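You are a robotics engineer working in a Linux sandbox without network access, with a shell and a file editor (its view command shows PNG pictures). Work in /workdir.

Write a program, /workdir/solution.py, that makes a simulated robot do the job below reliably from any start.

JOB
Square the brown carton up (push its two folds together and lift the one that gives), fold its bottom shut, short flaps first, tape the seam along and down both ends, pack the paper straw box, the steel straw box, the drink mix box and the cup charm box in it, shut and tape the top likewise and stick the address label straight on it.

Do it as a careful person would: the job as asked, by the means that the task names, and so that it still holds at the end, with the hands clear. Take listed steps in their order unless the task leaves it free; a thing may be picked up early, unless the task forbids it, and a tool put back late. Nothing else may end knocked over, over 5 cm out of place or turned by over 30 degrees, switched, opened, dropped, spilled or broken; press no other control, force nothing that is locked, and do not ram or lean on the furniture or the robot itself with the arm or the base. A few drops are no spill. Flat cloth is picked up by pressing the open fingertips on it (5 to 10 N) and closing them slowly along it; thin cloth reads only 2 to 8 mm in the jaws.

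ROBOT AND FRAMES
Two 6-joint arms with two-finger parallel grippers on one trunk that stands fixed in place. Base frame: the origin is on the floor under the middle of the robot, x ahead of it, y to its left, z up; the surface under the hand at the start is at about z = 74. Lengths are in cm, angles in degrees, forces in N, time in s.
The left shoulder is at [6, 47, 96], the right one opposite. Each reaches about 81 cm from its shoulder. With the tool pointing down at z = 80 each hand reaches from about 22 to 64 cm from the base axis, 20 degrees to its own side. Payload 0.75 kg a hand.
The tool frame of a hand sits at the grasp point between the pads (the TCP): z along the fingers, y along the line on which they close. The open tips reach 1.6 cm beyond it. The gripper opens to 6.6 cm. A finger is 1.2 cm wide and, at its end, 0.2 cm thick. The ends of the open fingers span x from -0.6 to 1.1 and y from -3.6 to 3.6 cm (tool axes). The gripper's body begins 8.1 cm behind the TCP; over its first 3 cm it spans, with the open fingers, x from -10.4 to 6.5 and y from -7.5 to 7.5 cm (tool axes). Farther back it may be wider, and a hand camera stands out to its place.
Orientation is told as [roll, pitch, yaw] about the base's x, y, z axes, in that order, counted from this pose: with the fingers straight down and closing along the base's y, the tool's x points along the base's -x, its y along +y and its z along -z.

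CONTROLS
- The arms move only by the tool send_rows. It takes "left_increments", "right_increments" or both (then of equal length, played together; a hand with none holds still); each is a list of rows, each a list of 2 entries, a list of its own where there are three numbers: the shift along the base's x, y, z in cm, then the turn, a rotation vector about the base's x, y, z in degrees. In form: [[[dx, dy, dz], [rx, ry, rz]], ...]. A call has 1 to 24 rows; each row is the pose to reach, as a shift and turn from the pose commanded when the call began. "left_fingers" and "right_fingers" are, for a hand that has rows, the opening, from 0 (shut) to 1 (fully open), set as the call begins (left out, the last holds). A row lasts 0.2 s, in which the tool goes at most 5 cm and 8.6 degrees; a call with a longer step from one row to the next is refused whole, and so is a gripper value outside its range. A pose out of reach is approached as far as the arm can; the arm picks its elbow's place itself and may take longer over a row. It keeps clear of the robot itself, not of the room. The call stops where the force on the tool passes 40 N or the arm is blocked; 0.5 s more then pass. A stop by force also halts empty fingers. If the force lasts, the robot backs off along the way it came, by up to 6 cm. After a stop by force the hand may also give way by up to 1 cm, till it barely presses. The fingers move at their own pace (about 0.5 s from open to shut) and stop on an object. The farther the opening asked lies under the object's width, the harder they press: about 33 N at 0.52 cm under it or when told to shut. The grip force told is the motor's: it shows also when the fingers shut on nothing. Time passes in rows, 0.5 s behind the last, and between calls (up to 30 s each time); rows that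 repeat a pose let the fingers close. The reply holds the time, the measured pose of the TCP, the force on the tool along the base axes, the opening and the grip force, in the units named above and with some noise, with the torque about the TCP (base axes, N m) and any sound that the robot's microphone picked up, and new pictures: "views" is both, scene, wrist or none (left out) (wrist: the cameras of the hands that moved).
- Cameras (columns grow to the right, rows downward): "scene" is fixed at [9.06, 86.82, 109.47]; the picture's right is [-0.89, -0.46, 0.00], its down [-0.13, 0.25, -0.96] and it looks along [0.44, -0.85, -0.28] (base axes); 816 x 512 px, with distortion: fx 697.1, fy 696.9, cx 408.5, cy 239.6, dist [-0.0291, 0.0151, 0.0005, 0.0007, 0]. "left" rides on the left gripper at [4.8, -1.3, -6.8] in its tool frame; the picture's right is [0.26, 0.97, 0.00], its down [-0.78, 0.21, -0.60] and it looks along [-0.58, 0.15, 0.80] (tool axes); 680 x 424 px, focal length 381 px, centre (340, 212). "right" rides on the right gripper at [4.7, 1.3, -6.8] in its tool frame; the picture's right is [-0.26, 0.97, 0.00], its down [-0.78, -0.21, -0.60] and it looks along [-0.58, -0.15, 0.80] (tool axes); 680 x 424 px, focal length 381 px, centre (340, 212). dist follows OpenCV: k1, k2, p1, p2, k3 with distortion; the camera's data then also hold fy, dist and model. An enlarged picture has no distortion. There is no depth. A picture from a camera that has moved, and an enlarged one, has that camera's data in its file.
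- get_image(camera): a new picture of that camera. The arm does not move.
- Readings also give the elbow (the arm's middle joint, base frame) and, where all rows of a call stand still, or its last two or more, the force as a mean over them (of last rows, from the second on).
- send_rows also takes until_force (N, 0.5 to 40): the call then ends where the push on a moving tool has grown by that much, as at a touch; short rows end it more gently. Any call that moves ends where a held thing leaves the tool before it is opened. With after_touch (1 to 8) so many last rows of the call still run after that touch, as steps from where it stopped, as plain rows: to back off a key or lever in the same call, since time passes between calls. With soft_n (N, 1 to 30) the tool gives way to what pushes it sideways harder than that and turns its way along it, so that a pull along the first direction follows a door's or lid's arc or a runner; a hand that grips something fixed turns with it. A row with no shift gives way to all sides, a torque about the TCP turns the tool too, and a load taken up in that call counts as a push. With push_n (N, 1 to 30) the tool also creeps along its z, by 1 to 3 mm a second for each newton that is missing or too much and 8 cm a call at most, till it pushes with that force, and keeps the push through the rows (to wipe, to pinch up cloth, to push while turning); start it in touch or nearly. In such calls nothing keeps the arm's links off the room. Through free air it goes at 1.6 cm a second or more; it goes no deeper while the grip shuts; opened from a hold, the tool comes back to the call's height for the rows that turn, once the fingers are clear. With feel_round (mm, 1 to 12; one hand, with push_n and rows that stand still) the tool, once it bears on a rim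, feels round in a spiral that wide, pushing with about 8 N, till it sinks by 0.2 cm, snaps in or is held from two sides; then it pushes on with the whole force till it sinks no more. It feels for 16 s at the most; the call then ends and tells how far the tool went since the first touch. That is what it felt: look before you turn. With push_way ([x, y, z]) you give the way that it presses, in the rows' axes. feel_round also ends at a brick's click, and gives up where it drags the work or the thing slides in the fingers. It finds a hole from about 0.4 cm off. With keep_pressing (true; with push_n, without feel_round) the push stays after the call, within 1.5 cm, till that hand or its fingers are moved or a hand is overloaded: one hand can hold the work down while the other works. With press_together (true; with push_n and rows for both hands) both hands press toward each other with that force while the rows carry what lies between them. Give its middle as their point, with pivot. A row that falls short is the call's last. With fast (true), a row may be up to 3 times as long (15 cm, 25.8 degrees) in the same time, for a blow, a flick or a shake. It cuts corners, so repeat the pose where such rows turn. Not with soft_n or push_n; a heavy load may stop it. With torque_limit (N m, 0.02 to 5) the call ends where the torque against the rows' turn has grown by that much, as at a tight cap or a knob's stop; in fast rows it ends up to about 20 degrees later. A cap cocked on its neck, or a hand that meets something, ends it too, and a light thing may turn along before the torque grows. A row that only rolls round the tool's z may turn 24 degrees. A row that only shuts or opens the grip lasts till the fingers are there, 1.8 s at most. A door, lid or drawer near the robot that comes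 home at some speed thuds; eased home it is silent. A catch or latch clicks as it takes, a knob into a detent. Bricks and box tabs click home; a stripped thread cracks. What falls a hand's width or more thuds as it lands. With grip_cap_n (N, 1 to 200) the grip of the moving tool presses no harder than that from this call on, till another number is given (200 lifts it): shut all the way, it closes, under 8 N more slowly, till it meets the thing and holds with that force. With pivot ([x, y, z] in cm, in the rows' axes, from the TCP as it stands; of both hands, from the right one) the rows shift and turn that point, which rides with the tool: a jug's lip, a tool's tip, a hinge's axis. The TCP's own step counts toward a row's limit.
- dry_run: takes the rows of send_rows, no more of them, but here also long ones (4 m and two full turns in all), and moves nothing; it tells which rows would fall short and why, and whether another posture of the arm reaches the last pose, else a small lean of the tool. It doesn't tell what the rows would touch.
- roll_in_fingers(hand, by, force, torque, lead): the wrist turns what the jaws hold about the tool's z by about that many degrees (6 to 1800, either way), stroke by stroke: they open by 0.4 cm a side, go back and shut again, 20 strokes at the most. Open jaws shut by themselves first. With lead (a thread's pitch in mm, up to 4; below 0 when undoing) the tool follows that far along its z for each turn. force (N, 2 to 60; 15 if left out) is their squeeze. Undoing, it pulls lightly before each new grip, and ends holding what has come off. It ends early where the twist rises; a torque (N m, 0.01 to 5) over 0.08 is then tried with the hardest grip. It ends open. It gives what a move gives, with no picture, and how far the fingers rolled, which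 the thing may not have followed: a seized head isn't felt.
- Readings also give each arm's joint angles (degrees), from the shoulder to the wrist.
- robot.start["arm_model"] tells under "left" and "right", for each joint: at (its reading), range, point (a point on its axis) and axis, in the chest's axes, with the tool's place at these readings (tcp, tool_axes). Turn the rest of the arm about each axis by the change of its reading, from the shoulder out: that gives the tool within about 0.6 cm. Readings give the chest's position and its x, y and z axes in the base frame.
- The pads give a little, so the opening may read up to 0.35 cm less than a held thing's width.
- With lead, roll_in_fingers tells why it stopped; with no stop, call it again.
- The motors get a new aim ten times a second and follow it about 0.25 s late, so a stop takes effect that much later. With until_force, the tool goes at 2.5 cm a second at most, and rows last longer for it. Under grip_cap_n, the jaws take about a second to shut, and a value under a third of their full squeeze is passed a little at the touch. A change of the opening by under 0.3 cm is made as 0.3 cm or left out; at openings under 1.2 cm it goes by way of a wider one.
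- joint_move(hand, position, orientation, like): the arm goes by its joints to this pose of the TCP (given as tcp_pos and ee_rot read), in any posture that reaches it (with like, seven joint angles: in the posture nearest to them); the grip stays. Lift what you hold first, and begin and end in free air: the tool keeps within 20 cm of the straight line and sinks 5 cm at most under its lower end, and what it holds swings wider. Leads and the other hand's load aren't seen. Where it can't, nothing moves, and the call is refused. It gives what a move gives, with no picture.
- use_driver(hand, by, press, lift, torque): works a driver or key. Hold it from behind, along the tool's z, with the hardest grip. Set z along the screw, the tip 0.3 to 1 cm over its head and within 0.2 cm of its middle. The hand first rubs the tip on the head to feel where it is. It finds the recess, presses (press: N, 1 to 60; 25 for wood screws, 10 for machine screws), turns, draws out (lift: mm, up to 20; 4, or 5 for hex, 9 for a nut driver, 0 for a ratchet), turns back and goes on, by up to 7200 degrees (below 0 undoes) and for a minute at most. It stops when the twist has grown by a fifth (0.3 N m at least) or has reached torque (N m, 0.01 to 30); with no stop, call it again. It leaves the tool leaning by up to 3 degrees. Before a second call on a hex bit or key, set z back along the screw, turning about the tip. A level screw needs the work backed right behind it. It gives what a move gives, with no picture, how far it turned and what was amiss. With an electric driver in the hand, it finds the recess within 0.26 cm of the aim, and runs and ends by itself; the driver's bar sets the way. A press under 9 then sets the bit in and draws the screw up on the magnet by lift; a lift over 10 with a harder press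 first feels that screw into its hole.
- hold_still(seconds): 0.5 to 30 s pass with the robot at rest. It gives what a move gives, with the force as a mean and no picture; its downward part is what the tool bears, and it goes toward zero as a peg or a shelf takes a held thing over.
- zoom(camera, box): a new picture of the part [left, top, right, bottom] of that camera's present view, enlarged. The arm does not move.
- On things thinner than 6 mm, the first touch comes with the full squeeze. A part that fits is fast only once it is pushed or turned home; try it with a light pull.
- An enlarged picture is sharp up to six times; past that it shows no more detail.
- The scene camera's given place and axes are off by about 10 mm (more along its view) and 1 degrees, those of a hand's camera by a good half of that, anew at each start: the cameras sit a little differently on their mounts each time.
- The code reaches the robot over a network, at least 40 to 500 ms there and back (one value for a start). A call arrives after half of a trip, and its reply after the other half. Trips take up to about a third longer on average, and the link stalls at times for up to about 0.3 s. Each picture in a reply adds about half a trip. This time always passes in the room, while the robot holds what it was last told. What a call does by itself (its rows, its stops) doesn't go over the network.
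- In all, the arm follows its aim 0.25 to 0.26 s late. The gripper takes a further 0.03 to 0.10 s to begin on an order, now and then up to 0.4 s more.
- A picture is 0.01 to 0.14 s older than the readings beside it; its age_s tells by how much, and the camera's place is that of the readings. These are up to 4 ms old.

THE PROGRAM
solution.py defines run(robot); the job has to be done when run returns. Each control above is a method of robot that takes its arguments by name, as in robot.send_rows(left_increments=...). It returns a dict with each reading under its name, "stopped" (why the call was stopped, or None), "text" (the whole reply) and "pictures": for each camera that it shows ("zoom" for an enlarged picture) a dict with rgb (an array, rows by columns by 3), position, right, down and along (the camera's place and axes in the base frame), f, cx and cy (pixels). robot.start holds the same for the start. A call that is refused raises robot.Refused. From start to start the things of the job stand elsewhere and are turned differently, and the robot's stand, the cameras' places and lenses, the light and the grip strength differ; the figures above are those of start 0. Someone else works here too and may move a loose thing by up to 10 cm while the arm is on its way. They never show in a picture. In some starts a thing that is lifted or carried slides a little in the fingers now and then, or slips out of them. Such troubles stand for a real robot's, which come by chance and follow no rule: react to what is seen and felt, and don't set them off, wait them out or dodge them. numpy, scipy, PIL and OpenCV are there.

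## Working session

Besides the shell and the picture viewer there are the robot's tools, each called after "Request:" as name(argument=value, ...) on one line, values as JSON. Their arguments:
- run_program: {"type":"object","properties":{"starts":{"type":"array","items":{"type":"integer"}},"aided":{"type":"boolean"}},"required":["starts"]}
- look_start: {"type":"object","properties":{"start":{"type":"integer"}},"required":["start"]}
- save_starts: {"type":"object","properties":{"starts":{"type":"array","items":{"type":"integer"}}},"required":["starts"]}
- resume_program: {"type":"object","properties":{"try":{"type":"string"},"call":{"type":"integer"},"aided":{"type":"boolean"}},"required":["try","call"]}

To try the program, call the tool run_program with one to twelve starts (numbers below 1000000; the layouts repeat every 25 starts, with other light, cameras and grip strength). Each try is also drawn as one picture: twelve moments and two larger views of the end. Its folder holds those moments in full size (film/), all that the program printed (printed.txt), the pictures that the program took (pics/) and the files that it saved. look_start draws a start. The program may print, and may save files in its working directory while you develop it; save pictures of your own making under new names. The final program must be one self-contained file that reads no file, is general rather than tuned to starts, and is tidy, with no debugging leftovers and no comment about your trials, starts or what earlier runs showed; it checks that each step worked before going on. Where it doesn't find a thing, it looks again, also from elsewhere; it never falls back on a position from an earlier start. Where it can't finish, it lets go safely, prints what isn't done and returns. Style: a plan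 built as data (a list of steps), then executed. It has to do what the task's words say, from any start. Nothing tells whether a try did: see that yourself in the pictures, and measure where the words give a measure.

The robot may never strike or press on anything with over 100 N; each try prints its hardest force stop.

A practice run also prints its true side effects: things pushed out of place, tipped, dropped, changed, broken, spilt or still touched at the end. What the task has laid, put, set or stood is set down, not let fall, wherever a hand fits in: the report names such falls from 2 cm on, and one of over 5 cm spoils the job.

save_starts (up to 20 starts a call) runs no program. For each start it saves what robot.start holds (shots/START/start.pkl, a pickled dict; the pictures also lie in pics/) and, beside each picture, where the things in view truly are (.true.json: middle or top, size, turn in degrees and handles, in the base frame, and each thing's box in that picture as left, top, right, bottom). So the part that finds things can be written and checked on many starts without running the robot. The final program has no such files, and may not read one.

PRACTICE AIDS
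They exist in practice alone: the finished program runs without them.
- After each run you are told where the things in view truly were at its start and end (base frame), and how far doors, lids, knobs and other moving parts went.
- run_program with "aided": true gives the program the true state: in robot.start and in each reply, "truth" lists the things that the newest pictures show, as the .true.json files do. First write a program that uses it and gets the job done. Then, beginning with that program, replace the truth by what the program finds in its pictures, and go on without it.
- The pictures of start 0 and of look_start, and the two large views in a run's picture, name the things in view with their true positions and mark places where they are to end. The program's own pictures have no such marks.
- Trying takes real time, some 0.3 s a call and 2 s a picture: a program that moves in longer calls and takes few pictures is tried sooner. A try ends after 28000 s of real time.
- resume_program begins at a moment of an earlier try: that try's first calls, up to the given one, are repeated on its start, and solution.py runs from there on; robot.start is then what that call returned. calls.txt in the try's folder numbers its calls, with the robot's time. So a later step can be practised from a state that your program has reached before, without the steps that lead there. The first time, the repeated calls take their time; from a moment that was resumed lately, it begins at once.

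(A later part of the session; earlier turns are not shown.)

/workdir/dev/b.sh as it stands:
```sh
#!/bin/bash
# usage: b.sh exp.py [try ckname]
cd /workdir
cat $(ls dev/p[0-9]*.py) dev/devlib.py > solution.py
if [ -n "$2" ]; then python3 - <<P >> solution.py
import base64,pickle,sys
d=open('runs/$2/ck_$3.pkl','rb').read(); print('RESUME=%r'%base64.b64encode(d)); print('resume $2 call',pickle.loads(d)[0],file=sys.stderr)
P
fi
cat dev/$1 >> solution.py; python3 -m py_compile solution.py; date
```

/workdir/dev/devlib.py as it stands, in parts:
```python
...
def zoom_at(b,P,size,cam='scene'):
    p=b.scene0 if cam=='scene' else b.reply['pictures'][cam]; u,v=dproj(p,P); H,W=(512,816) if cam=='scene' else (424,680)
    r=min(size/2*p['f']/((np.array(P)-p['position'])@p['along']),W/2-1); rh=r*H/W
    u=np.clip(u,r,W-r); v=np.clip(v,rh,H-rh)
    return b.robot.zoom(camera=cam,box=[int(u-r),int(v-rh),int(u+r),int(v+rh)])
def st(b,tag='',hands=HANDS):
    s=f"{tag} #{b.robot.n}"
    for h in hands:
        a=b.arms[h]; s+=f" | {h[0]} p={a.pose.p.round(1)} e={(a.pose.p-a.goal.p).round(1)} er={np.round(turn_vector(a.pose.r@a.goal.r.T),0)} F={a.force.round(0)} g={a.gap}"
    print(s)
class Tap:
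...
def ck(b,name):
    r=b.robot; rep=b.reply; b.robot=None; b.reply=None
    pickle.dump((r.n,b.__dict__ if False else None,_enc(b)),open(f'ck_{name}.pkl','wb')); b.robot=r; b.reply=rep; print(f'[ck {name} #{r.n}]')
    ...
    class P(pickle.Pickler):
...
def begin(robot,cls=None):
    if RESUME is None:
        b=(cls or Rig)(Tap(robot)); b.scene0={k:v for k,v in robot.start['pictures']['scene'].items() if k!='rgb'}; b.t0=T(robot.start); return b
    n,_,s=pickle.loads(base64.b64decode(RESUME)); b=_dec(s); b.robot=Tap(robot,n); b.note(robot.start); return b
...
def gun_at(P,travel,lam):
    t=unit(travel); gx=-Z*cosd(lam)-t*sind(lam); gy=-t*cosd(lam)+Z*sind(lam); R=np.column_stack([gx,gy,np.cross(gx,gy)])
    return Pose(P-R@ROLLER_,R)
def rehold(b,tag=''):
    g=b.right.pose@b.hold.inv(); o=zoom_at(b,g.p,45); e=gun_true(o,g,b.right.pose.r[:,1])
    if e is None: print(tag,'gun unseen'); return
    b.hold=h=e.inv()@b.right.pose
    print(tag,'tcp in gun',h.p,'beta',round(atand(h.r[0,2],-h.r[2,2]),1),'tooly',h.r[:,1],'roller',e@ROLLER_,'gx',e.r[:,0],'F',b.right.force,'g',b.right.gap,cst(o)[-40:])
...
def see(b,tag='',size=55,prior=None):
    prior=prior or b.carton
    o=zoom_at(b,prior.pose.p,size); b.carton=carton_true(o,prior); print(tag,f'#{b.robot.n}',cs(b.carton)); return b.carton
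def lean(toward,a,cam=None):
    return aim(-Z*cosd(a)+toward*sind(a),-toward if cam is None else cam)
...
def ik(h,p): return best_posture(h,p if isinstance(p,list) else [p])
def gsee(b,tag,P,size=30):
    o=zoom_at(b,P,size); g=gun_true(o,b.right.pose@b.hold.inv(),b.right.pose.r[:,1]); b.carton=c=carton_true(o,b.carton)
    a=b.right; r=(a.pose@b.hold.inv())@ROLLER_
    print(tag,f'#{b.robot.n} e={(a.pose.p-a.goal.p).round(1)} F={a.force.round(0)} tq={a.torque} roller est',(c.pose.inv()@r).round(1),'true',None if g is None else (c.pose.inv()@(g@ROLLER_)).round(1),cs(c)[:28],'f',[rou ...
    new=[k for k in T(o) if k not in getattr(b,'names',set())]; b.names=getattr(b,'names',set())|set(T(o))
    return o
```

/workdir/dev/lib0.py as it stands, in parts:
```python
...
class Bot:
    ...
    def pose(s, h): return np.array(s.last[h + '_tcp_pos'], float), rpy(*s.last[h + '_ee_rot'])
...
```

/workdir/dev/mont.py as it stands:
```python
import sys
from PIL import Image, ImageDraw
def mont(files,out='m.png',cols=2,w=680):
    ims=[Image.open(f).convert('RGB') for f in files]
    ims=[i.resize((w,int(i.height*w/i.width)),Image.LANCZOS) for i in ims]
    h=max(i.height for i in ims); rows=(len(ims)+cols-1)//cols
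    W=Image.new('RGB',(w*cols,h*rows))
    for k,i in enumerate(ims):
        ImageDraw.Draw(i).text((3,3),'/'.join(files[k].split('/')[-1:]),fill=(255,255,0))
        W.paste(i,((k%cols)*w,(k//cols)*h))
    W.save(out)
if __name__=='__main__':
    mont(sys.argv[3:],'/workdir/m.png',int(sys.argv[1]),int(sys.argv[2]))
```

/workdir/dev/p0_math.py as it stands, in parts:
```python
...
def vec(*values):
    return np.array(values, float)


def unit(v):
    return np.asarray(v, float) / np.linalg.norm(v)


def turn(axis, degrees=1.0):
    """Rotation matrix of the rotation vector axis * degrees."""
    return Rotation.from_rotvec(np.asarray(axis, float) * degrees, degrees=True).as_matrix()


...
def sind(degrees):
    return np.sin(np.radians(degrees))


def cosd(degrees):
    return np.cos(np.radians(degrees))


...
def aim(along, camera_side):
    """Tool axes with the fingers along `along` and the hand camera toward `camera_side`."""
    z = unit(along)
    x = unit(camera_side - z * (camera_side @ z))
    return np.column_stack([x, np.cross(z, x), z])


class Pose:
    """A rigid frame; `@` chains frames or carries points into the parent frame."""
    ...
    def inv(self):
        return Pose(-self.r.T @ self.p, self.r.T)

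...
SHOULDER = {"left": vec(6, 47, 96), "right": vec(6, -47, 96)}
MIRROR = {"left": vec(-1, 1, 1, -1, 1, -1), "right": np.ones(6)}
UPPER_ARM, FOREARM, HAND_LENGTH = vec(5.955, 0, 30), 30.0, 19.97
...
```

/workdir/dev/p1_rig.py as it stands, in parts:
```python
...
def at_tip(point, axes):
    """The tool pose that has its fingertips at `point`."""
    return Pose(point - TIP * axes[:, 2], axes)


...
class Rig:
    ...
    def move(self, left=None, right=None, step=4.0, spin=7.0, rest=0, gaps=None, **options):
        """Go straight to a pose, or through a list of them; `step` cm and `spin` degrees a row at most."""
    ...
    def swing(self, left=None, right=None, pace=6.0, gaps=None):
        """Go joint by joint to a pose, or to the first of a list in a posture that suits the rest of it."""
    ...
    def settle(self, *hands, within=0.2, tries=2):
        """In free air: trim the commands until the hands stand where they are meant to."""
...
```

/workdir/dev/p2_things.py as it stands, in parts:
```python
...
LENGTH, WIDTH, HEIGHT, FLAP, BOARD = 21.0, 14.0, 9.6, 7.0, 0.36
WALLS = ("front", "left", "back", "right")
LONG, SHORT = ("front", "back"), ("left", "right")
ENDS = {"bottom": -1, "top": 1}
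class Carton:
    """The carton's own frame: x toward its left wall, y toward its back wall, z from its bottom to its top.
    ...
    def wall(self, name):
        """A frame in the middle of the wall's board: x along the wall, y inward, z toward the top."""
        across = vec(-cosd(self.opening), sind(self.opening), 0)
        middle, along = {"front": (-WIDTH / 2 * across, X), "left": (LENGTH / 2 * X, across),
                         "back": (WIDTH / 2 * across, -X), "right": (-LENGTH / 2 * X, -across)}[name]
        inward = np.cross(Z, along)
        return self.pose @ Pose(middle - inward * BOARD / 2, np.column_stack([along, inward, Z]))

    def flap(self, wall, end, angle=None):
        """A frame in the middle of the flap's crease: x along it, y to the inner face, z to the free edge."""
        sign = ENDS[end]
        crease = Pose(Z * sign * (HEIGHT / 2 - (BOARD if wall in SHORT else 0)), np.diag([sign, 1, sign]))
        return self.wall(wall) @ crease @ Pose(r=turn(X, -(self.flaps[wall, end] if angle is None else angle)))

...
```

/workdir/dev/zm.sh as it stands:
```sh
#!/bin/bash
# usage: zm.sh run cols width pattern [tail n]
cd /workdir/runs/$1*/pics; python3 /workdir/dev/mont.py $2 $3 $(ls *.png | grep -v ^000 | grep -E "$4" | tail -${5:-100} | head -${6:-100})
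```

View /workdir/m.png

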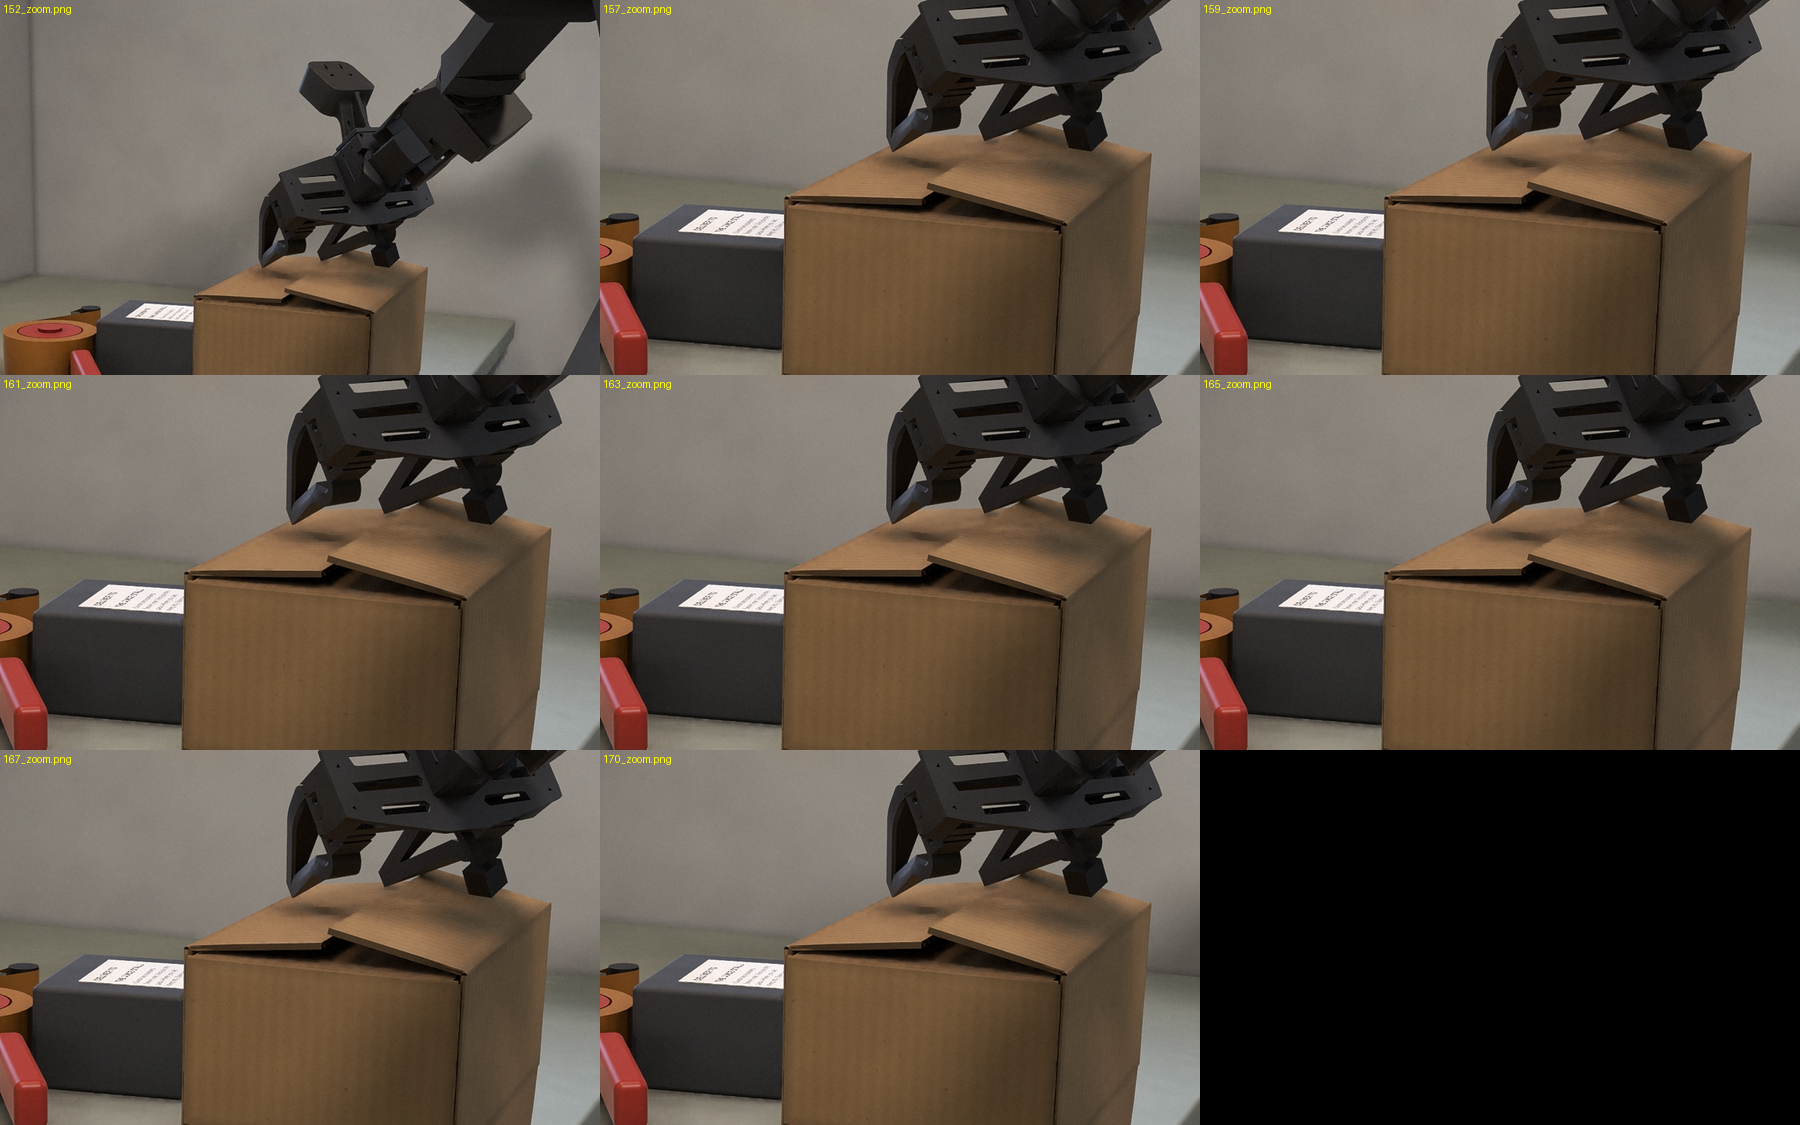

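```bash
cd /workdir; cat > dev/e17.py <<'E'
def run(robot):
    b=begin(robot); c=b.carton; ex,ey,_=c.pose.r.T
    def holder(head,z,ln=50,y=-6):
        d=-ex*sind(head)+ey*cosd(head)
        return at_tip(c.pose@vec(y,0,-4.98-z),lean(d,ln,d))
    print(ik('left',[holder(90,8,45),holder(35,0)]))
    b.swing(left=[holder(90,8,45),holder(35,0)],gaps=dict(left=6.6)); b.settle('left')
    b.move(left=holder(90,-2,45),step=1.5,rest=1); st(b,'held',['left']); see(b,'held',45)
    b.move(left=[holder(hd,-2.2) for hd in (70,50,35)],rest=1); st(b,'turned',['left']); c=see(b,'turned',45)
    ck(b,'held'); ex,ey,_=c.pose.r.T
    def G(x,z,lam,y=0): return gun_at(c.pose@vec(x,y,-z),-ex,lam)@b.hold   # x along seam, z up from centre
    W=10.86+1.25; TOP=4.98+1.25
    look=c.pose@vec(10,0,-6)
    b.move(right=[b.right.goal+vec(-4,0,12),G(-15,TOP+6,45,10),G(8,TOP+5,45,10),G(W+2,TOP+4,35,4)],spin=5)
    b.move(right=[G(W+2.5,2,24)],spin=5,rest=1); b.settle('right'); rehold(b,'near')
    b.move(right=G(W+2,2,22),rest=1); b.settle('right'); gsee(b,'near',look)
    ck(b,'near')
    for d in (.5,-.7,-1.7):
        b.move(right=G(W+d,2,20),step=1,rest=2); gsee(b,d,look)
    for z in (3.5,5):
        b.move(right=G(W-1.5,z,20),step=1,rest=1); gsee(b,z,look)
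    b.move(right=G(W+1,TOP+3,28),step=1,rest=1); gsee(b,'up',look)
E
dev/b.sh e17.py 036_start0 gun
```

```text
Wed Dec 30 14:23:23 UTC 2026resume 036_start0 call 106
```

Request:
resume_program(try="036_start0", call=106, aided=true)

```text
start 0: the program ran to its end; ended at 237 s after 28 calls; force stops 2, the hardest at 52 N; side effects: parcel gun is still touched; picture: runs/038_start0/film.png
truly, at the start (base frame, cm): brown carton middle [49.2, 4.8, 74.2], turned -95.0 degrees; paper straw box middle [52.5, 44.5, 76.0], turned -4.0 degrees; brown carton inside top [45.0, 5.1, 81.3], turned -95.0 degrees; steel straw box middle [52.0, 37.3, 75.6], turned -4.0 degrees; drink mix box middle [56.7, 29.6, 76.2], turned -4.0 degrees; cup charm box middle [46.3, 30.3, 75.9], turned -4.0 degrees; address label middle [59.3, -26.8, 81.5], turned -80.0 degrees; brown carton back bottom flap middle [39.7, -8.4, 75.1], turned to 0.0 degrees (shut 90.0, open 0.0); brown carton right bottom flap middle [39.8, -12.0, 74.4], turned to -0.0 degrees (shut 90.0, open 0.0); brown carton front bottom flap middle [40.8, 5.5, 74.2], turned to 0.0 degrees (shut 90.0, open 0.0); brown carton left bottom flap middle [41.5, 9.0, 74.8], turned to 0.0 degrees (shut 90.0, open 0.0); white goods tray middle [52.0, 37.2, 74.6], turned -94.0 degrees; brown carton back wall middle [48.0, -9.1, 75.1], turned to 178.0 degrees (shut 90.0, open 0.0); brown carton left wall middle [49.5, 8.3, 74.8], turned to 2.0 degrees (shut 90.0, open 0.0); brown carton back top flap middle [56.4, -9.9, 75.1], turned to 0.0 degrees (shut 90.0, open 0.0); brown carton front top flap middle [57.5, 4.1, 74.2], turned to 0.0 degrees (shut 90.0, open 0.0)
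truly, at the end (base frame, cm): brown carton middle [31.2, -10.0, 85.8], turned -72.0 degrees; paper straw box middle [52.5, 44.5, 76.0], turned -4.0 degrees; brown carton inside top [38.0, -7.7, 90.1], turned -72.0 degrees; steel straw box middle [52.0, 37.3, 75.6], turned -4.0 degrees; drink mix box middle [56.7, 29.6, 76.2], turned -4.0 degrees; cup charm box middle [46.3, 30.3, 75.9], turned -4.0 degrees; address label middle [59.3, -26.8, 81.5], turned -80.0 degrees; brown carton back bottom flap middle [42.6, -6.2, 93.5], turned to 39.7 degrees (shut 90.0, open 0.0); brown carton right bottom flap middle [40.2, -14.5, 90.6], turned to 85.8 degrees (shut 90.0, open 0.0); brown carton front bottom flap middle [33.4, -9.3, 93.3], turned to 41.4 degrees (shut 90.0, open 0.0); red tape gun middle [41.4, 3.7, 104.3], turned 55.0 degrees; brown carton left bottom flap middle [35.8, -1.0, 90.5], turned to 85.9 degrees (shut 90.0, open 0.0); brown carton back wall middle [44.8, -5.5, 85.9], turned to 90.1 degrees (shut 90.0, open 0.0); brown carton right wall middle [41.4, -17.9, 85.9], turned to 89.9 degrees (shut 90.0, open 0.0); brown carton left wall middle [34.7, 2.4, 85.9], turned to 89.9 degrees (shut 90.0, open 0.0); brown carton back top flap middle [44.9, -5.5, 77.5], turned to -1.2 degrees (shut 90.0, open 0.0)
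truly, parts that move: brown carton back bottom flap turns from 90 (shut) to 0 (open) degrees: 0 at the start, 0 to 45.2 on the way, 39.7 at the end; brown carton right bottom flap turns from 90 (shut) to 0 (open) degrees: -0 at the start, -0 to 88.5 on the way, 85.8 at the end; brown carton front bottom flap turns from 90 (shut) to 0 (open) degrees: 0 at the start, 0 to 47.4 on the way, 41.4 at the end; brown carton left bottom flap turns from 90 (shut) to 0 (open) degrees: 0 at the start, 0 to 88.5 on the way, 85.9 at the end; brown carton back wall turns from 90 (shut) to 0 (open) degrees: 178 at the start, 87.3 to 178 on the way, 90.1 at the end; brown carton left wall turns from 90 (shut) to 0 (open) degrees: 2 at the start, 2 to 92.6 on the way, 89.9 at the end; brown carton back top flap turns from 90 (shut) to 0 (open) degrees: 0 at the start, -3.6 to 8.6 on the way, -1.2 at the end; brown carton front top flap turns from 90 (shut) to 0 (open) degrees: 0 at the start, 0 to 1.2 on the way, 1.2 at the end
 readings are from after the stop); the commanded pose is now the measured one
near tcp in gun [-11.21  -1.77  -0.22] beta 59.4 tooly [-0.01  1.   -0.04] roller [55.87  5.9  95.98] gx [ 0.74  0.37 -0.56] F [3.  4.3 5. ] g 2.17 3 C=[31.7, -8.3, 85.5] yaw=-79.0 tilt=88
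   >> #119 right hand out of reach, approached as far as the arm can: row 4 (row 4: the arm would meet the other arm; short by 0.9 cm and 3.0 degrees)
   >> #119 the left wrist leant on something, up to 14 N
   >> #120 right hand out of reach, approached as far as the arm can: row 1 (row 1: the arm is stretched; short by 0.6 cm and 5.0 degrees)
   >> #120 the left wrist leant on something, up to 14 N
   >> #121 right hand out of reach, approached as far as the arm can: row 1 (row 1: the arm is stretched; short by 1.5 cm and 3.0 degrees)
   >> #121 the left wrist leant on something, up to 14 N
near #122 e=[ 0.5 -1.7 -0.5] F=[-1. -6.  3.] tq=[ 0.21 -0.51 -0.05] roller est [10.3 15.  -4.8] true [11.5 12.9 -4. ] p=[38.3 -7.  85.8] ex=[-0.19 f [46, 44, 1, -1]
[ck near #122]
   >> #123 the left wrist leant on something, up to 17 N
0.5 #124 e=[-0.1 -1.3 -0.6] F=[2. 2. 1.] tq=[ 0.5  -0.23  0.01] roller est [10.3 14.6 -4.2] true [11.2 12.8 -3.6] p=[38.  -7.3 86. ] ex=[-0.19 f [45, 45, 1, -1]
   >> #125 the left wrist leant on something, up to 16 N
-0.7 #126 e=[-0.4 -0.3 -0.6] F=[ 9. 13.  5.] tq=[-0.04 -0.07 -0.16] roller est [10.6 14.4 -4.1] true [11.5 12.6 -3.6] p=[38.  -7.4 86. ] ex=[-0.19 f [45, 45, 1, -1]
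   >> #127 the left wrist leant on something, up to 14 N
-1.7 #128 e=[-0.1 -0.2 -1. ] F=[6. 7. 1.] tq=[-0.2   0.13 -0.09] roller est [ 9.  14.2 -3.4] true [ 9.8 12.4 -2.9] p=[38.1 -7.3 86. ] ex=[-0.19 f [45, 45, 1, -1]
   >> #129 the left wrist leant on something, up to 6 N
3.5 #130 e=[-0.2 -0.6 -2.4] F=[12. 11.  1.] tq=[0.08 0.08 0.32] roller est [ 8.6 14.1 -3.3] true [ 9.5 12.2 -2.7] p=[38.  -7.5 86.1] ex=[-0.2  f [45, 45, 1, -1]
   >> #131 right hand out of reach, approached as far as the arm can: row 2 (row 2: the arm is stretched; short by 0.6 cm and 0.0 degrees)
   >> #131 the left wrist leant on something, up to 6 N
5 #132 e=[-0.2 -0.6 -3.9] F=[14. 15. -1.] tq=[ 0.24 -0.16  0.18] roller est [ 8.6 14.  -3.2] true [ 9.5 12.2 -2.7] p=[37.9 -7.6 86.1] ex=[-0.2  f [44, 45, 1, -1]
   >> #133 the left wrist leant on something, up to 8 N
up #134 e=[ 0.6  0.1 -6. ] F=[21. 21. -5.] tq=[-0.38 -0.17 -0.15] roller est [ 8.4 14.8 -5.4] true [ 9.8 12.  -4.3] p=[38.  -7.8 85.9] ex=[-0.31 f [41, 40, 1, -1]
```

```bash
cd /workdir; head -8 runs/038_start0/printed.txt | cut -c1-200; dev/zm.sh 038 3 600 zoom 9
```

```text
(array([  52.03,   43.82,   45.02, -150.21,  -55.89,  -44.62]), np.float64(-50.30295522794114))
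   >> #112 stopped in row 8 (left hand): the force on the tool passed its limit at 41 N (the readings are from after the stop); the commanded pose is now the measured one
held #112 | l p=[ 42.1 -10.6  97.2] e=[0. 0. 0.] er=[0. 0. 0.] F=[-4.  4.  2.] g=6.6
held #113 p=[41.5 -5.6 86. ] ex=[-0.04  1.   -0.  ] ez=[-0.03 -0.   -1.  ] open=88 bot(f,l,b,r)=[47, 88, 44, 88] top=[1, 0, 8, -1] err=0.1
   >> #114 left hand out of reach, approached as far as the arm can: row 5 (row 5: joint 4 at its end (1 is at the shoulder); short by 0.4 cm and 7.0 degrees)
turned #114 | l p=[43.7 -9.7 99.3] e=[4.2 1.3 9.6] er=[ -4.  -9. -27.] F=[14. -3. 35.] g=6.6
turned #115 p=[38.7 -6.6 85.7] ex=[-0.17  0.98 -0.  ] ez=[ 0.03  0.   -1.  ] open=93 bot(f,l,b,r)=[46, 88, 44, 88] top=[1, 0, -4, -1] err=0.1
[ck held #115]
```

View /workdir/m.png

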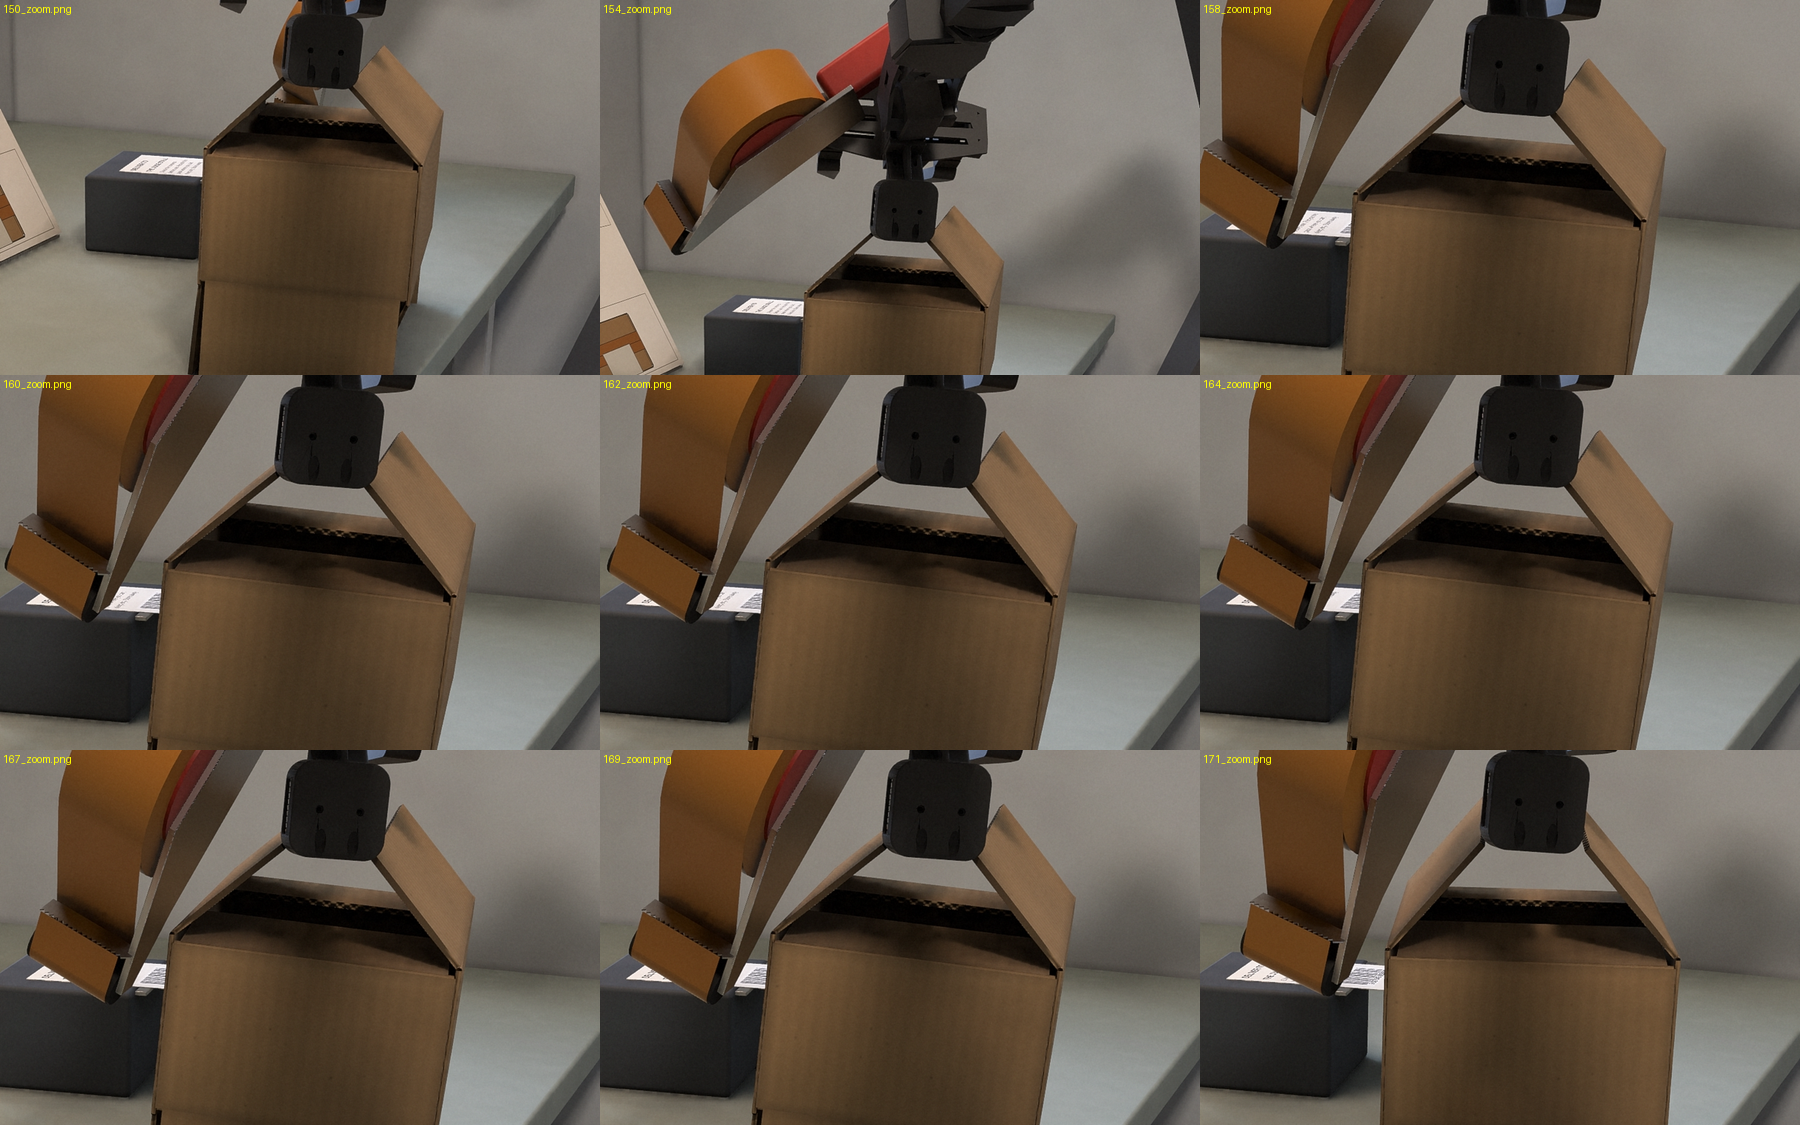

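```bash
cd /workdir
cat > dev/clash.py <<'E'
import glob
for f in sorted(glob.glob('/workdir/dev/p[0-2]*.py'))+['/workdir/dev/devlib.py']: exec(open(f).read())
np.set_printoptions(precision=1, suppress=True, linewidth=200)
_g=np.array([[a,b,c] for a in np.linspace(-1,1,7) for b in np.linspace(-1,1,7) for c in np.linspace(-1,1,7) if sum(abs(v)==1 for v in (a,b,c))>=2])
class Box:
    def __init__(s,name,pose,lo,hi):
        lo,hi=np.array(lo,float),np.array(hi,float); s.name=name; s.P=pose@Pose((lo+hi)/2); s.h=np.abs(hi-lo)/2; s.pts=s.P@(_g*s.h); s.I=s.P.inv()
    def sdf(s,p):
        q=np.abs(s.I@p)-s.h; return np.linalg.norm(np.maximum(q,0),axis=1)+np.minimum(q.max(1),0)
def dist(a,b): return min(a.sdf(b.pts).min(),b.sdf(a.pts).min())
def seg(name,a,b,r):
    z=unit(b-a); R=aim(z,Z if abs(z[2])<.9 else X); return Box(name,Pose(a,R),[-r,-r,0],[r,r,np.linalg.norm(b-a)])
def hand_boxes(h,P,gap=0,arm=True):
    n=h[0]+'.'; B=[]; sy=-1 if h=='left' else 1
    for s in (1,-1):
        for z0,z1,x0,x1,t in ((1.6,.6,-.6,.7,.45),(.6,-.9,-1.4,1.1,.9),(-.9,-2.6,-2.4,1.6,1.5),(-2.6,-8.1,-3.6,2.2,2.3)):
            B.append(Box(n+('tip' if z0>1 else 'finger'),P,[x0,s*gap/2,z1],[x1,s*(gap/2+t),z0]))
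    B+=[Box(n+'cam',P,[3.8,sy*1.3-1,-8.2],[6.2,sy*1.3+1,-6.2]),Box(n+'rail',P,[-3,-7.5,-11],[3,7.5,-8.1]),Box(n+'d405',P,[-10.8,-2.2,-14.5],[-6.3,2.2,-10]),
        Box(n+'palm',P,[-3.6,-3.6,-17],[3.6,3.6,-11])]
    if arm:
        q=ik(h,P)[0]*MIRROR[h]; el=SHOULDER[h]+turn(Z,q[0])@turn(Y,q[1])@UPPER_ARM; w=P@vec(0,0,-19.97)
        B+=[Box(n+'wrist',P,[-4,-4,-24],[4,4,-17]),seg(n+'fore',el,w,3.8),seg(n+'upper',SHOULDER[h],el,4)]
    return B
def gun_boxes(G):
    B=[Box('g.handle',G,[-15.35,-2.93,-1.6],[-3.35,-.73,1.6]),Box('g.roller',G,[13,-6.1,-2.4],[15.2,-3.9,2.8]),Box('g.blade',G,[12.2,-3,-2.4],[12.8,-2.1,2.8])]
    for a in (0,30,60): B.append(Box('g.roll',G@Pose([3.15,.75,0],turn(Z,a)),[-5.3,-1.5,-2.4],[5.3,1.5,2.6])); B.append(Box('g.roll',G@Pose([3.15,.75,0],turn(Z,a+90)),[-5.3,-1.5,-2.4],[5.3,1.5,2.6]))
    return B
def carton_boxes(c):
    B=[]
    for w in WALLS:
        L=(LENGTH if w in LONG else WIDTH)/2
        B.append(Box('c.'+w,c.wall(w),[-L,-.18,-4.8],[L,.18,4.8]))
        for e in ENDS: B.append(Box(f'c.{w}.{e}',c.flap(w,e),[-L,-.18,0],[L,.18,7]))
    return B
TABLEBOX=[Box('table',Pose(),[20,-80,60],[90,80,74])]
def clash(A,B,lim=2.5,skip=()):
    out={}
    for a in A:
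        for b in B:
            if np.linalg.norm(a.P.p-b.P.p)-np.linalg.norm(a.h)-np.linalg.norm(b.h)>lim or any(k in a.name or k in b.name for k in skip): continue
            d=dist(a,b)
            if d<lim: out[a.name,b.name]=min(d,out.get((a.name,b.name),9))
    return ' '.join(f'{a}/{b}:{d:.1f}' for (a,b),d in sorted(out.items(),key=lambda t:t[1])[:5])
def span(h,P): return np.linalg.norm(P@vec(0,0,-19.97)-SHOULDER[h])
E
cat > dev/k3.py <<'E'
exec(open('dev/clash.py').read())
H=Pose([-11,-1.8,-1.4],turn(Y,-112)@aim(-Z,-X))
for cx,cy in ((40,-5.7),(40,-9),(42,-10)):
  c=Carton(Pose([cx,cy,85.9],np.column_stack([Y,X,-Z]))); ex,ey,_=c.pose.r.T
  for w in WALLS: c.flaps[w,'bottom']=90
  def holder(head,z,ln,y):
        d=-ex*sind(head)+ey*cosd(head)
        return at_tip(c.pose@vec(y,0,-4.98-z),lean(d,ln))
  def G(x,z,lam,y=0): return gun_at(c.pose@vec(x,y,-z),-ex,lam)
  W=10.86+1.25; TOP=4.98+1.25
  print('---',cx,cy)
  for a in ((90,0,35,0),(35,0,42,-6),(45,0,42,-6),(25,0,42,-6)):
    L=holder(*a); print('L',a,*ik('left',L),'span %.0f'%span('left',L),L@vec(0,0,-20),clash(hand_boxes('left',L,6.6),carton_boxes(c),skip=['tip','finger']))
  L=hand_boxes('left',holder(35,0,42,-6),6.6)
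  for a in ((W,1,5),(W,1,12),(W,1,20),(W,TOP,20),(8,TOP,20),(4,TOP,20),(4,TOP,10),(0,TOP,10)):
    g=G(*a); R=g@H; print('G',np.round(a,0),*ik('right',R),'span %.0f'%span('right',R),clash(hand_boxes('right',R,2.2)+gun_boxes(g),L,4),'|',clash(gun_boxes(g),carton_boxes(c),1,skip=['roller']))
E
python3 dev/k3.py
```

```text
--- 40 -5.7
L (90, 0, 35, 0) [ 49.9  39.2  64.2  28.   51.9 -52.8] 25.0 span 54 [ 40.    6.7 108.6] 
L (35, 0, 42, -6) [ 66.3  45.7  55.3 -29.3  45.2  45.8] 24.259083564863595 span 56 [ 28.2  -3.4 106.9] l.cam/c.front.bottom:1.9 l.cam/c.front:2.0
L (45, 0, 42, -6) [ 63.9  43.1  60.3 -20.6  38.   30.7] 25.0 span 55 [ 29.8  -1.5 106.9] l.cam/c.front.bottom:1.6 l.cam/c.front:1.8
L (25, 0, 42, -6) [ 68.3  50.1  47.1 -34.2  54.8  56.4] 19.868665497716194 span 58 [ 26.9  -5.6 106.9] l.cam/c.front:2.5 l.cam/c.front.bottom:2.5
G [12.  1.  5.] [ 64.7  48.1  11.2 -18.4 105.7  58.3] -4.772729456960343 span 68 r.cam/l.fore:3.9 | 
G [12.  1. 12.] [ 62.3  46.2  11.2 -14.3 101.4  59.2] -4.772729456960343 span 64 r.cam/l.fore:3.7 | 
G [12.  1. 20.] [59.  29.8 40.8 -9.2 81.3 62.1] 24.842395123264005 span 59 r.cam/l.wrist:2.4 g.roll/l.rail:2.7 r.finger/l.wrist:3.6 r.cam/l.fore:3.6 r.finger/l.fore:3.7 | 
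G [12.  6. 20.] [ 59.   40.5  11.2  -9.2 100.1  59. ] -4.772729456960343 span 62  | 
G [ 8.  6. 20.] [56.3 25.3 37.6 -7.8 88.6 58.5] 21.64558361876484 span 59 g.roll/l.rail:0.7 g.roll/l.palm:3.2 g.roll/l.wrist:3.5 g.roller/l.rail:3.6 | 
G [ 4.  6. 20.] [53.3 15.4 53.4 -6.4 82.5 56.4] 25.0 span 57 g.roll/l.rail:-1.5 g.roll/l.palm:0.3 g.roll/l.finger:0.8 g.roller/l.finger:1.2 g.blade/l.rail:1.4 | 
G [ 4.  6. 10.] [ 58.6  39.1  11.2 -14.5 109.   53.4] -4.772729456960343 span 62 g.roll/l.rail:-0.9 g.roller/l.finger:1.2 g.roll/l.palm:1.7 g.blade/l.rail:1.8 g.roll/l.finger:2.3 | 
G [ 0.  6. 10.] [ 56.   26.8  31.9 -12.9 100.4  53.2] 15.923127643569956 span 60 g.roll/l.rail:-1.3 g.roller/l.finger:-0.9 g.roll/l.finger:-0.8 g.blade/l.finger:-0.2 g.roll/l.palm:0.0 | 
--- 40 -9
L (90, 0, 35, 0) [ 52.1  45.6  52.4  25.2  55.8 -47.4] 24.386904416535778 span 57 [ 40.    3.4 108.6] 
L (35, 0, 42, -6) [ 67.6  55.7  36.4 -26.5  53.8  41.8] 14.301769485129334 span 59 [ 28.2  -6.7 106.9] l.cam/c.front.bottom:1.9 l.cam/c.front:2.0
L (45, 0, 42, -6) [ 65.3  51.4  44.6 -19.   45.4  29. ] 18.587759696402173 span 58 [ 29.8  -4.8 106.9] l.cam/c.front.bottom:1.6 l.cam/c.front:1.8
L (25, 0, 42, -6) [ 69.5  68.4  11.2 -29.9  70.4  47. ] -4.772729456960343 span 61 [ 26.9  -8.9 106.9] l.cam/c.front:2.5 l.cam/c.front.bottom:2.5
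G [12.  1.  5.] [ 63.3  46.8  11.2 -18.1 106.6  56.7] -4.772729456960343 span 65  | 
G [12.  1. 12.] [ 60.6  44.8  11.2 -13.7 102.5  57.4] -4.772729456960343 span 61  | 
G [12.  1. 20.] [56.9 21.4 54.7 -8.3 75.7 60.8] 25.0 span 56 r.cam/l.wrist:2.4 g.roll/l.rail:2.7 r.finger/l.wrist:3.6 r.finger/l.fore:3.9 | 
G [12.  6. 20.] [56.9 28.1 33.  -8.1 90.6 58.7] 16.958066702775625 span 59  | 
G [ 8.  6. 20.] [53.8 16.9 51.1 -6.7 83.3 56.8] 25.0 span 57 g.roll/l.rail:0.7 g.roll/l.palm:3.2 g.roll/l.wrist:3.5 g.roller/l.rail:3.6 | 
G [ 4.  6. 20.] [50.4  9.1 62.4 -5.  79.5 53.9] 25.0 span 55 g.roll/l.rail:-1.5 g.roll/l.palm:0.3 g.roll/l.finger:0.8 g.roller/l.finger:1.2 g.blade/l.rail:1.4 | 
G [ 4.  6. 10.] [ 56.5  29.8  26.7 -13.2 102.7  53.1] 10.675775948971065 span 60 g.roll/l.rail:-0.9 g.roller/l.finger:1.2 g.roll/l.palm:1.7 g.blade/l.rail:1.8 g.roll/l.finger:2.3 | 
G [ 0.  6. 10.] [ 53.4  17.5  47.3 -11.9  94.1  52.3] 25.0 span 58 g.roll/l.rail:-1.3 g.roller/l.finger:-0.9 g.roll/l.finger:-0.8 g.blade/l.finger:-0.2 g.roll/l.palm:0.0 | 
--- 42 -10
L (90, 0, 35, 0) [ 51.1  52.2  39.9  24.2  61.5 -45.5] 17.78070689676224 span 59 [ 42.    2.4 108.6] 
L (35, 0, 42, -6) [ 66.2  68.4  11.2 -22.6  64.5  34.3] -4.772729456960343 span 61 [ 30.2  -7.7 106.9] l.cam/c.front.bottom:1.9 l.cam/c.front:2.0
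L (45, 0, 42, -6) [ 64.   58.9  30.1 -16.1  51.7  24.5] 11.10575889531706 span 60 [ 31.8  -5.8 106.9] l.cam/c.front.bottom:1.6 l.cam/c.front:1.8
L (25, 0, 42, -6) [ 68.1  68.7  11.2 -29.2  69.4  45.9] -4.772729456960343 span 62 [ 28.9  -9.9 106.9] l.cam/c.front:2.5 l.cam/c.front.bottom:2.5
G [12.  1.  5.] [ 61.   46.8  11.2 -17.5 106.   54.7] -4.772729456960343 span 65  | 
G [12.  1. 12.] [ 58.1  44.8  11.2 -12.7 101.9  55.3] -4.772729456960343 span 61  | 
G [12.  1. 20.] [54.1 22.2 53.4 -7.  75.8 58. ] 25.0 span 57 r.cam/l.wrist:2.4 g.roll/l.rail:2.7 r.finger/l.wrist:3.6 | 
G [12.  6. 20.] [54.1 29.5 30.4 -6.8 91.4 56.1] 14.433131522391058 span 60  | 
G [ 8.  6. 20.] [50.9 18.1 49.3 -5.2 83.7 54. ] 25.0 span 57 g.roll/l.rail:0.7 g.roll/l.palm:3.2 g.roll/l.wrist:3.5 g.roller/l.rail:3.6 | 
G [ 4.  6. 20.] [47.2 10.4 60.6 -3.5 79.8 50.9] 25.0 span 55 g.roll/l.rail:-1.5 g.roll/l.palm:0.3 g.roll/l.finger:0.8 g.roller/l.finger:1.2 g.blade/l.rail:1.4 | 
G [ 4.  6. 10.] [ 53.6  32.   22.7 -12.3 103.9  50.4] 6.717959225014063 span 60 g.roll/l.rail:-0.9 g.roller/l.finger:1.2 g.roll/l.palm:1.7 g.blade/l.rail:1.8 g.roll/l.finger:2.3 | 
G [ 0.  6. 10.] [ 50.4  18.8  45.2 -10.8  94.3  49.5] 25.0 span 58 g.roll/l.rail:-1.3 g.roller/l.finger:-0.9 g.roll/l.finger:-0.8 g.blade/l.finger:-0.2 g.roll/l.palm:0.0 | 
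```

```bash
cd /workdir; cat > dev/e18.py <<'E'
def run(robot):
    b=begin(robot); c=b.carton; ex,ey,_=c.pose.r.T
    def holder(z,ln=33,y=6.5): return at_tip(c.pose@vec(y,0,-4.98-z),lean(-ex,ln))
    def G(x,z,lam,y=0): return gun_at(c.pose@vec(x,y,-z),-ex,lam)@b.hold   # x along seam, z up from centre
    W=10.86+1.25; TOP=4.98+1.25
    g=gun_at(vec(36,-30,92),unit(vec(-1,-.6,0)),10)@b.hold; print(ik('right',g))
    b.move(right=[b.right.goal+vec(-4,0,8),g],spin=5,rest=1); zoom_at(b,(g@b.hold.inv())@vec(3,-2,0),50); rehold(b,'show')
    b.swing(left=[holder(8),holder(0)],gaps=dict(left=6.6)); b.settle('left')
    b.move(left=holder(-1.5),step=1.5,rest=1); st(b,'held',['left']); c=see(b,'held',45); ex,ey,_=c.pose.r.T
    look=c.pose@vec(-3,0,-6)
    b.move(right=[G(-15,TOP+6,45),G(-1,TOP+3,45)],spin=5,rest=1); b.settle('right'); rehold(b,'near')
    b.move(right=G(0,TOP+2,45),rest=1); b.settle('right'); gsee(b,'near',look)
    ck(b,'near')
    for d in (0,-1.5):
        b.move(right=G(0,TOP+d,45),step=1,rest=2); gsee(b,d,look)
    for x in (-3,-6,-9):
        b.move(right=G(x,TOP-1.5,45),step=1,rest=1); gsee(b,x,look)
    ck(b,'laid')
    b.move(right=G(-12,TOP+3,45),step=1,rest=1); gsee(b,'up',look)
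E
dev/b.sh e18.py 036_start0 gun
```

```text
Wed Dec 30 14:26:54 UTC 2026resume 036_start0 call 106
```

Request:
resume_program(try="036_start0", call=106, aided=true)

```text
start 0: the program ran to its end; ended at 229 s after 25 calls; force stops 0; side effects: parcel back bottom is still touched; parcel front bottom is still touched; parcel gun is still touched; picture: runs/039_start0/film.png
truly, at the start (base frame, cm): brown carton middle [49.2, 4.8, 74.2], turned -95.0 degrees; paper straw box middle [52.5, 44.5, 76.0], turned -4.0 degrees; brown carton inside top [45.0, 5.1, 81.3], turned -95.0 degrees; steel straw box middle [52.0, 37.3, 75.6], turned -4.0 degrees; drink mix box middle [56.7, 29.6, 76.2], turned -4.0 degrees; cup charm box middle [46.3, 30.3, 75.9], turned -4.0 degrees; address label middle [59.3, -26.8, 81.5], turned -80.0 degrees; brown carton back bottom flap middle [39.7, -8.4, 75.1], turned to 0.0 degrees (shut 90.0, open 0.0); brown carton right bottom flap middle [39.8, -12.0, 74.4], turned to -0.0 degrees (shut 90.0, open 0.0); brown carton front bottom flap middle [40.8, 5.5, 74.2], turned to 0.0 degrees (shut 90.0, open 0.0); brown carton left bottom flap middle [41.5, 9.0, 74.8], turned to 0.0 degrees (shut 90.0, open 0.0); white goods tray middle [52.0, 37.2, 74.6], turned -94.0 degrees; brown carton back wall middle [48.0, -9.1, 75.1], turned to 178.0 degrees (shut 90.0, open 0.0); brown carton left wall middle [49.5, 8.3, 74.8], turned to 2.0 degrees (shut 90.0, open 0.0); brown carton back top flap middle [56.4, -9.9, 75.1], turned to 0.0 degrees (shut 90.0, open 0.0); brown carton front top flap middle [57.5, 4.1, 74.2], turned to 0.0 degrees (shut 90.0, open 0.0)
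truly, at the end (base frame, cm): brown carton middle [33.1, -5.7, 85.9], turned -87.0 degrees; paper straw box middle [52.5, 44.5, 76.0], turned -4.0 degrees; brown carton inside top [40.3, -5.3, 90.1], turned -87.0 degrees; steel straw box middle [52.0, 37.3, 75.6], turned -4.0 degrees; drink mix box middle [56.7, 29.6, 76.2], turned -4.0 degrees; cup charm box middle [46.3, 30.3, 75.9], turned -4.0 degrees; address label middle [59.3, -26.8, 81.5], turned -80.0 degrees; brown carton left bottom flap middle [39.8, 1.4, 90.3], turned to 90.0 degrees (shut 90.0, open 0.0); brown carton left wall middle [39.9, 5.0, 85.9], turned to 87.3 degrees (shut 90.0, open 0.0); brown carton front bottom flap middle [36.7, -5.5, 90.7], turned to 90.3 degrees (shut 90.0, open 0.0); brown carton back bottom flap middle [43.9, -5.8, 90.9], turned to 87.7 degrees (shut 90.0, open 0.0); brown carton back wall middle [47.5, -5.7, 85.9], turned to 92.7 degrees (shut 90.0, open 0.0); red tape gun middle [41.0, -24.2, 109.3], turned 91.0 degrees; brown carton right bottom flap middle [40.8, -12.8, 90.3], turned to 90.0 degrees (shut 90.0, open 0.0); brown carton left top flap middle [39.9, 5.0, 77.9], turned to 0.0 degrees (shut 90.0, open 0.0); brown carton back top flap middle [47.4, -5.7, 77.5], turned to 1.8 degrees (shut 90.0, open 0.0)
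truly, parts that move: brown carton back bottom flap turns from 90 (shut) to 0 (open) degrees: 0 at the start, 0 to 90.3 on the way, 87.7 at the end; brown carton right bottom flap turns from 90 (shut) to 0 (open) degrees: -0 at the start, -0 to 90 on the way, 90 at the end; brown carton front bottom flap turns from 90 (shut) to 0 (open) degrees: 0 at the start, 0 to 90.3 on the way, 90.3 at the end; brown carton left bottom flap turns from 90 (shut) to 0 (open) degrees: 0 at the start, 0 to 90 on the way, 90 at the end; brown carton back wall turns from 90 (shut) to 0 (open) degrees: 178 at the start, 92.7 to 178 on the way, 92.7 at the end; brown carton left wall turns from 90 (shut) to 0 (open) degrees: 2 at the start, 2 to 87.3 on the way, 87.3 at the end; brown carton back top flap turns from 90 (shut) to 0 (open) degrees: 0 at the start, 0 to 1.8 on the way, 1.8 at the end; brown carton front top flap turns from 90 (shut) to 0 (open) degrees: 0 at the start, 0 to 0.9 on the way, 0.7 at the end
(array([ 46.64,  -5.5 ,  77.91, -24.8 , 103.91,  99.09]), np.float64(22.090910182980565))
show tcp in gun [-11.61  -1.61  -0.25] beta 108.4 tooly [-0.02  1.   -0.01] roller [ 35.04 -30.98  91.06] gx [ 0.14  0.   -0.99] F [ -5.3  -6.3 -10.9] g 2.17 7 C=[33.1, -5.6, 85.9] yaw=-88.0 tilt=90
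held #111 | l p=[40.4  1.1 93. ] e=[ 0.5 -0.6  2.2] er=[-3. -2. -0.] F=[ 0. -0. 16.] g=6.53
held #112 p=[40.3 -5.6 85.9] ex=[-0.05  1.    0.  ] ez=[ 0.  0. -1.] open=87 bot(f,l,b,r)=[90, 90, 86, 90] top=[1, 0, 1, -1] err=0.1
near tcp in gun [-10.92  -2.27  -0.53] beta 105.3 tooly [ 0.02  1.   -0.02] roller [41.96 -5.94 96.77] gx [ 0.02  0.73 -0.68] F [ 3.4  0.9 -7.3] g 2.17 0 C=[33.1, -5.7, 85.9] yaw=-87.0 tilt=90
near #119 e=[0. 0. 0.] F=[-8. -3. -9.] tq=[-0.47  0.05  0.18] roller est [ 0.   0.1 -8.2] true [ 0.   0.2 -8.2] p=[40.3 -5.7 85.9] ex=[-0.04 f [90, 87, 1, 1]
[ck near #119]
0 #121 e=[0.2 0.1 0.1] F=[3. 2. 2.] tq=[-0.32  0.13 -0.01] roller est [ 0.3  0.3 -6.5] true [ 0.3  0.4 -6.5] p=[40.3 -5.7 85.9] ex=[-0.04 f [90, 87, 1, 1]
   >> #122 heard: rip
-1.5 #123 e=[0.2 0.2 0.8] F=[3. 1. 5.] tq=[0.2  0.15 0.  ] roller est [ 0.7  0.5 -5.9] true [ 1.   0.6 -6.2] p=[40.3 -5.7 85.9] ex=[-0.04 f [90, 90, 1, 2]
-3 #125 e=[0.  0.1 0.8] F=[9. 5. 1.] tq=[-0.05 -0.08 -0.21] roller est [-2.5  0.3 -5.8] true [-2.2  0.6 -6.2] p=[40.3 -5.7 85.9] ex=[-0.04 f [90, 90, 1, 2]
-6 #127 e=[-0.   0.1  0.8] F=[9. 3. 1.] tq=[-0.16 -0.05 -0.25] roller est [-5.5  0.3 -5.8] true [-5.2  0.6 -6.2] p=[40.3 -5.7 85.9] ex=[-0.04 f [90, 90, 1, 2]
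-9 #129 e=[-0.   0.1  0.8] F=[9. 4. 1.] tq=[-0.16 -0.07 -0.21] roller est [-8.5  0.3 -5.8] true [-8.2  0.7 -6.2] p=[40.3 -5.7 85.9] ex=[-0.04 f [90, 90, 1, 2]
[ck laid #129]
   >> #130 heard: snap
up #131 e=[-0.2 -0.1  0.6] F=[ -7.   1. -10.] tq=[-0.35 -0.19  0.  ] roller est [-12.1   0.1  -9.8] true [-12.    0.4 -10. ] p=[40.3 -5.7 85.9] ex=[-0.04 f [90, 88, 1, 2]
```

```bash
cd /workdir; dev/zm.sh 039 3 600 zoom 11
```

```text
(no output)
```

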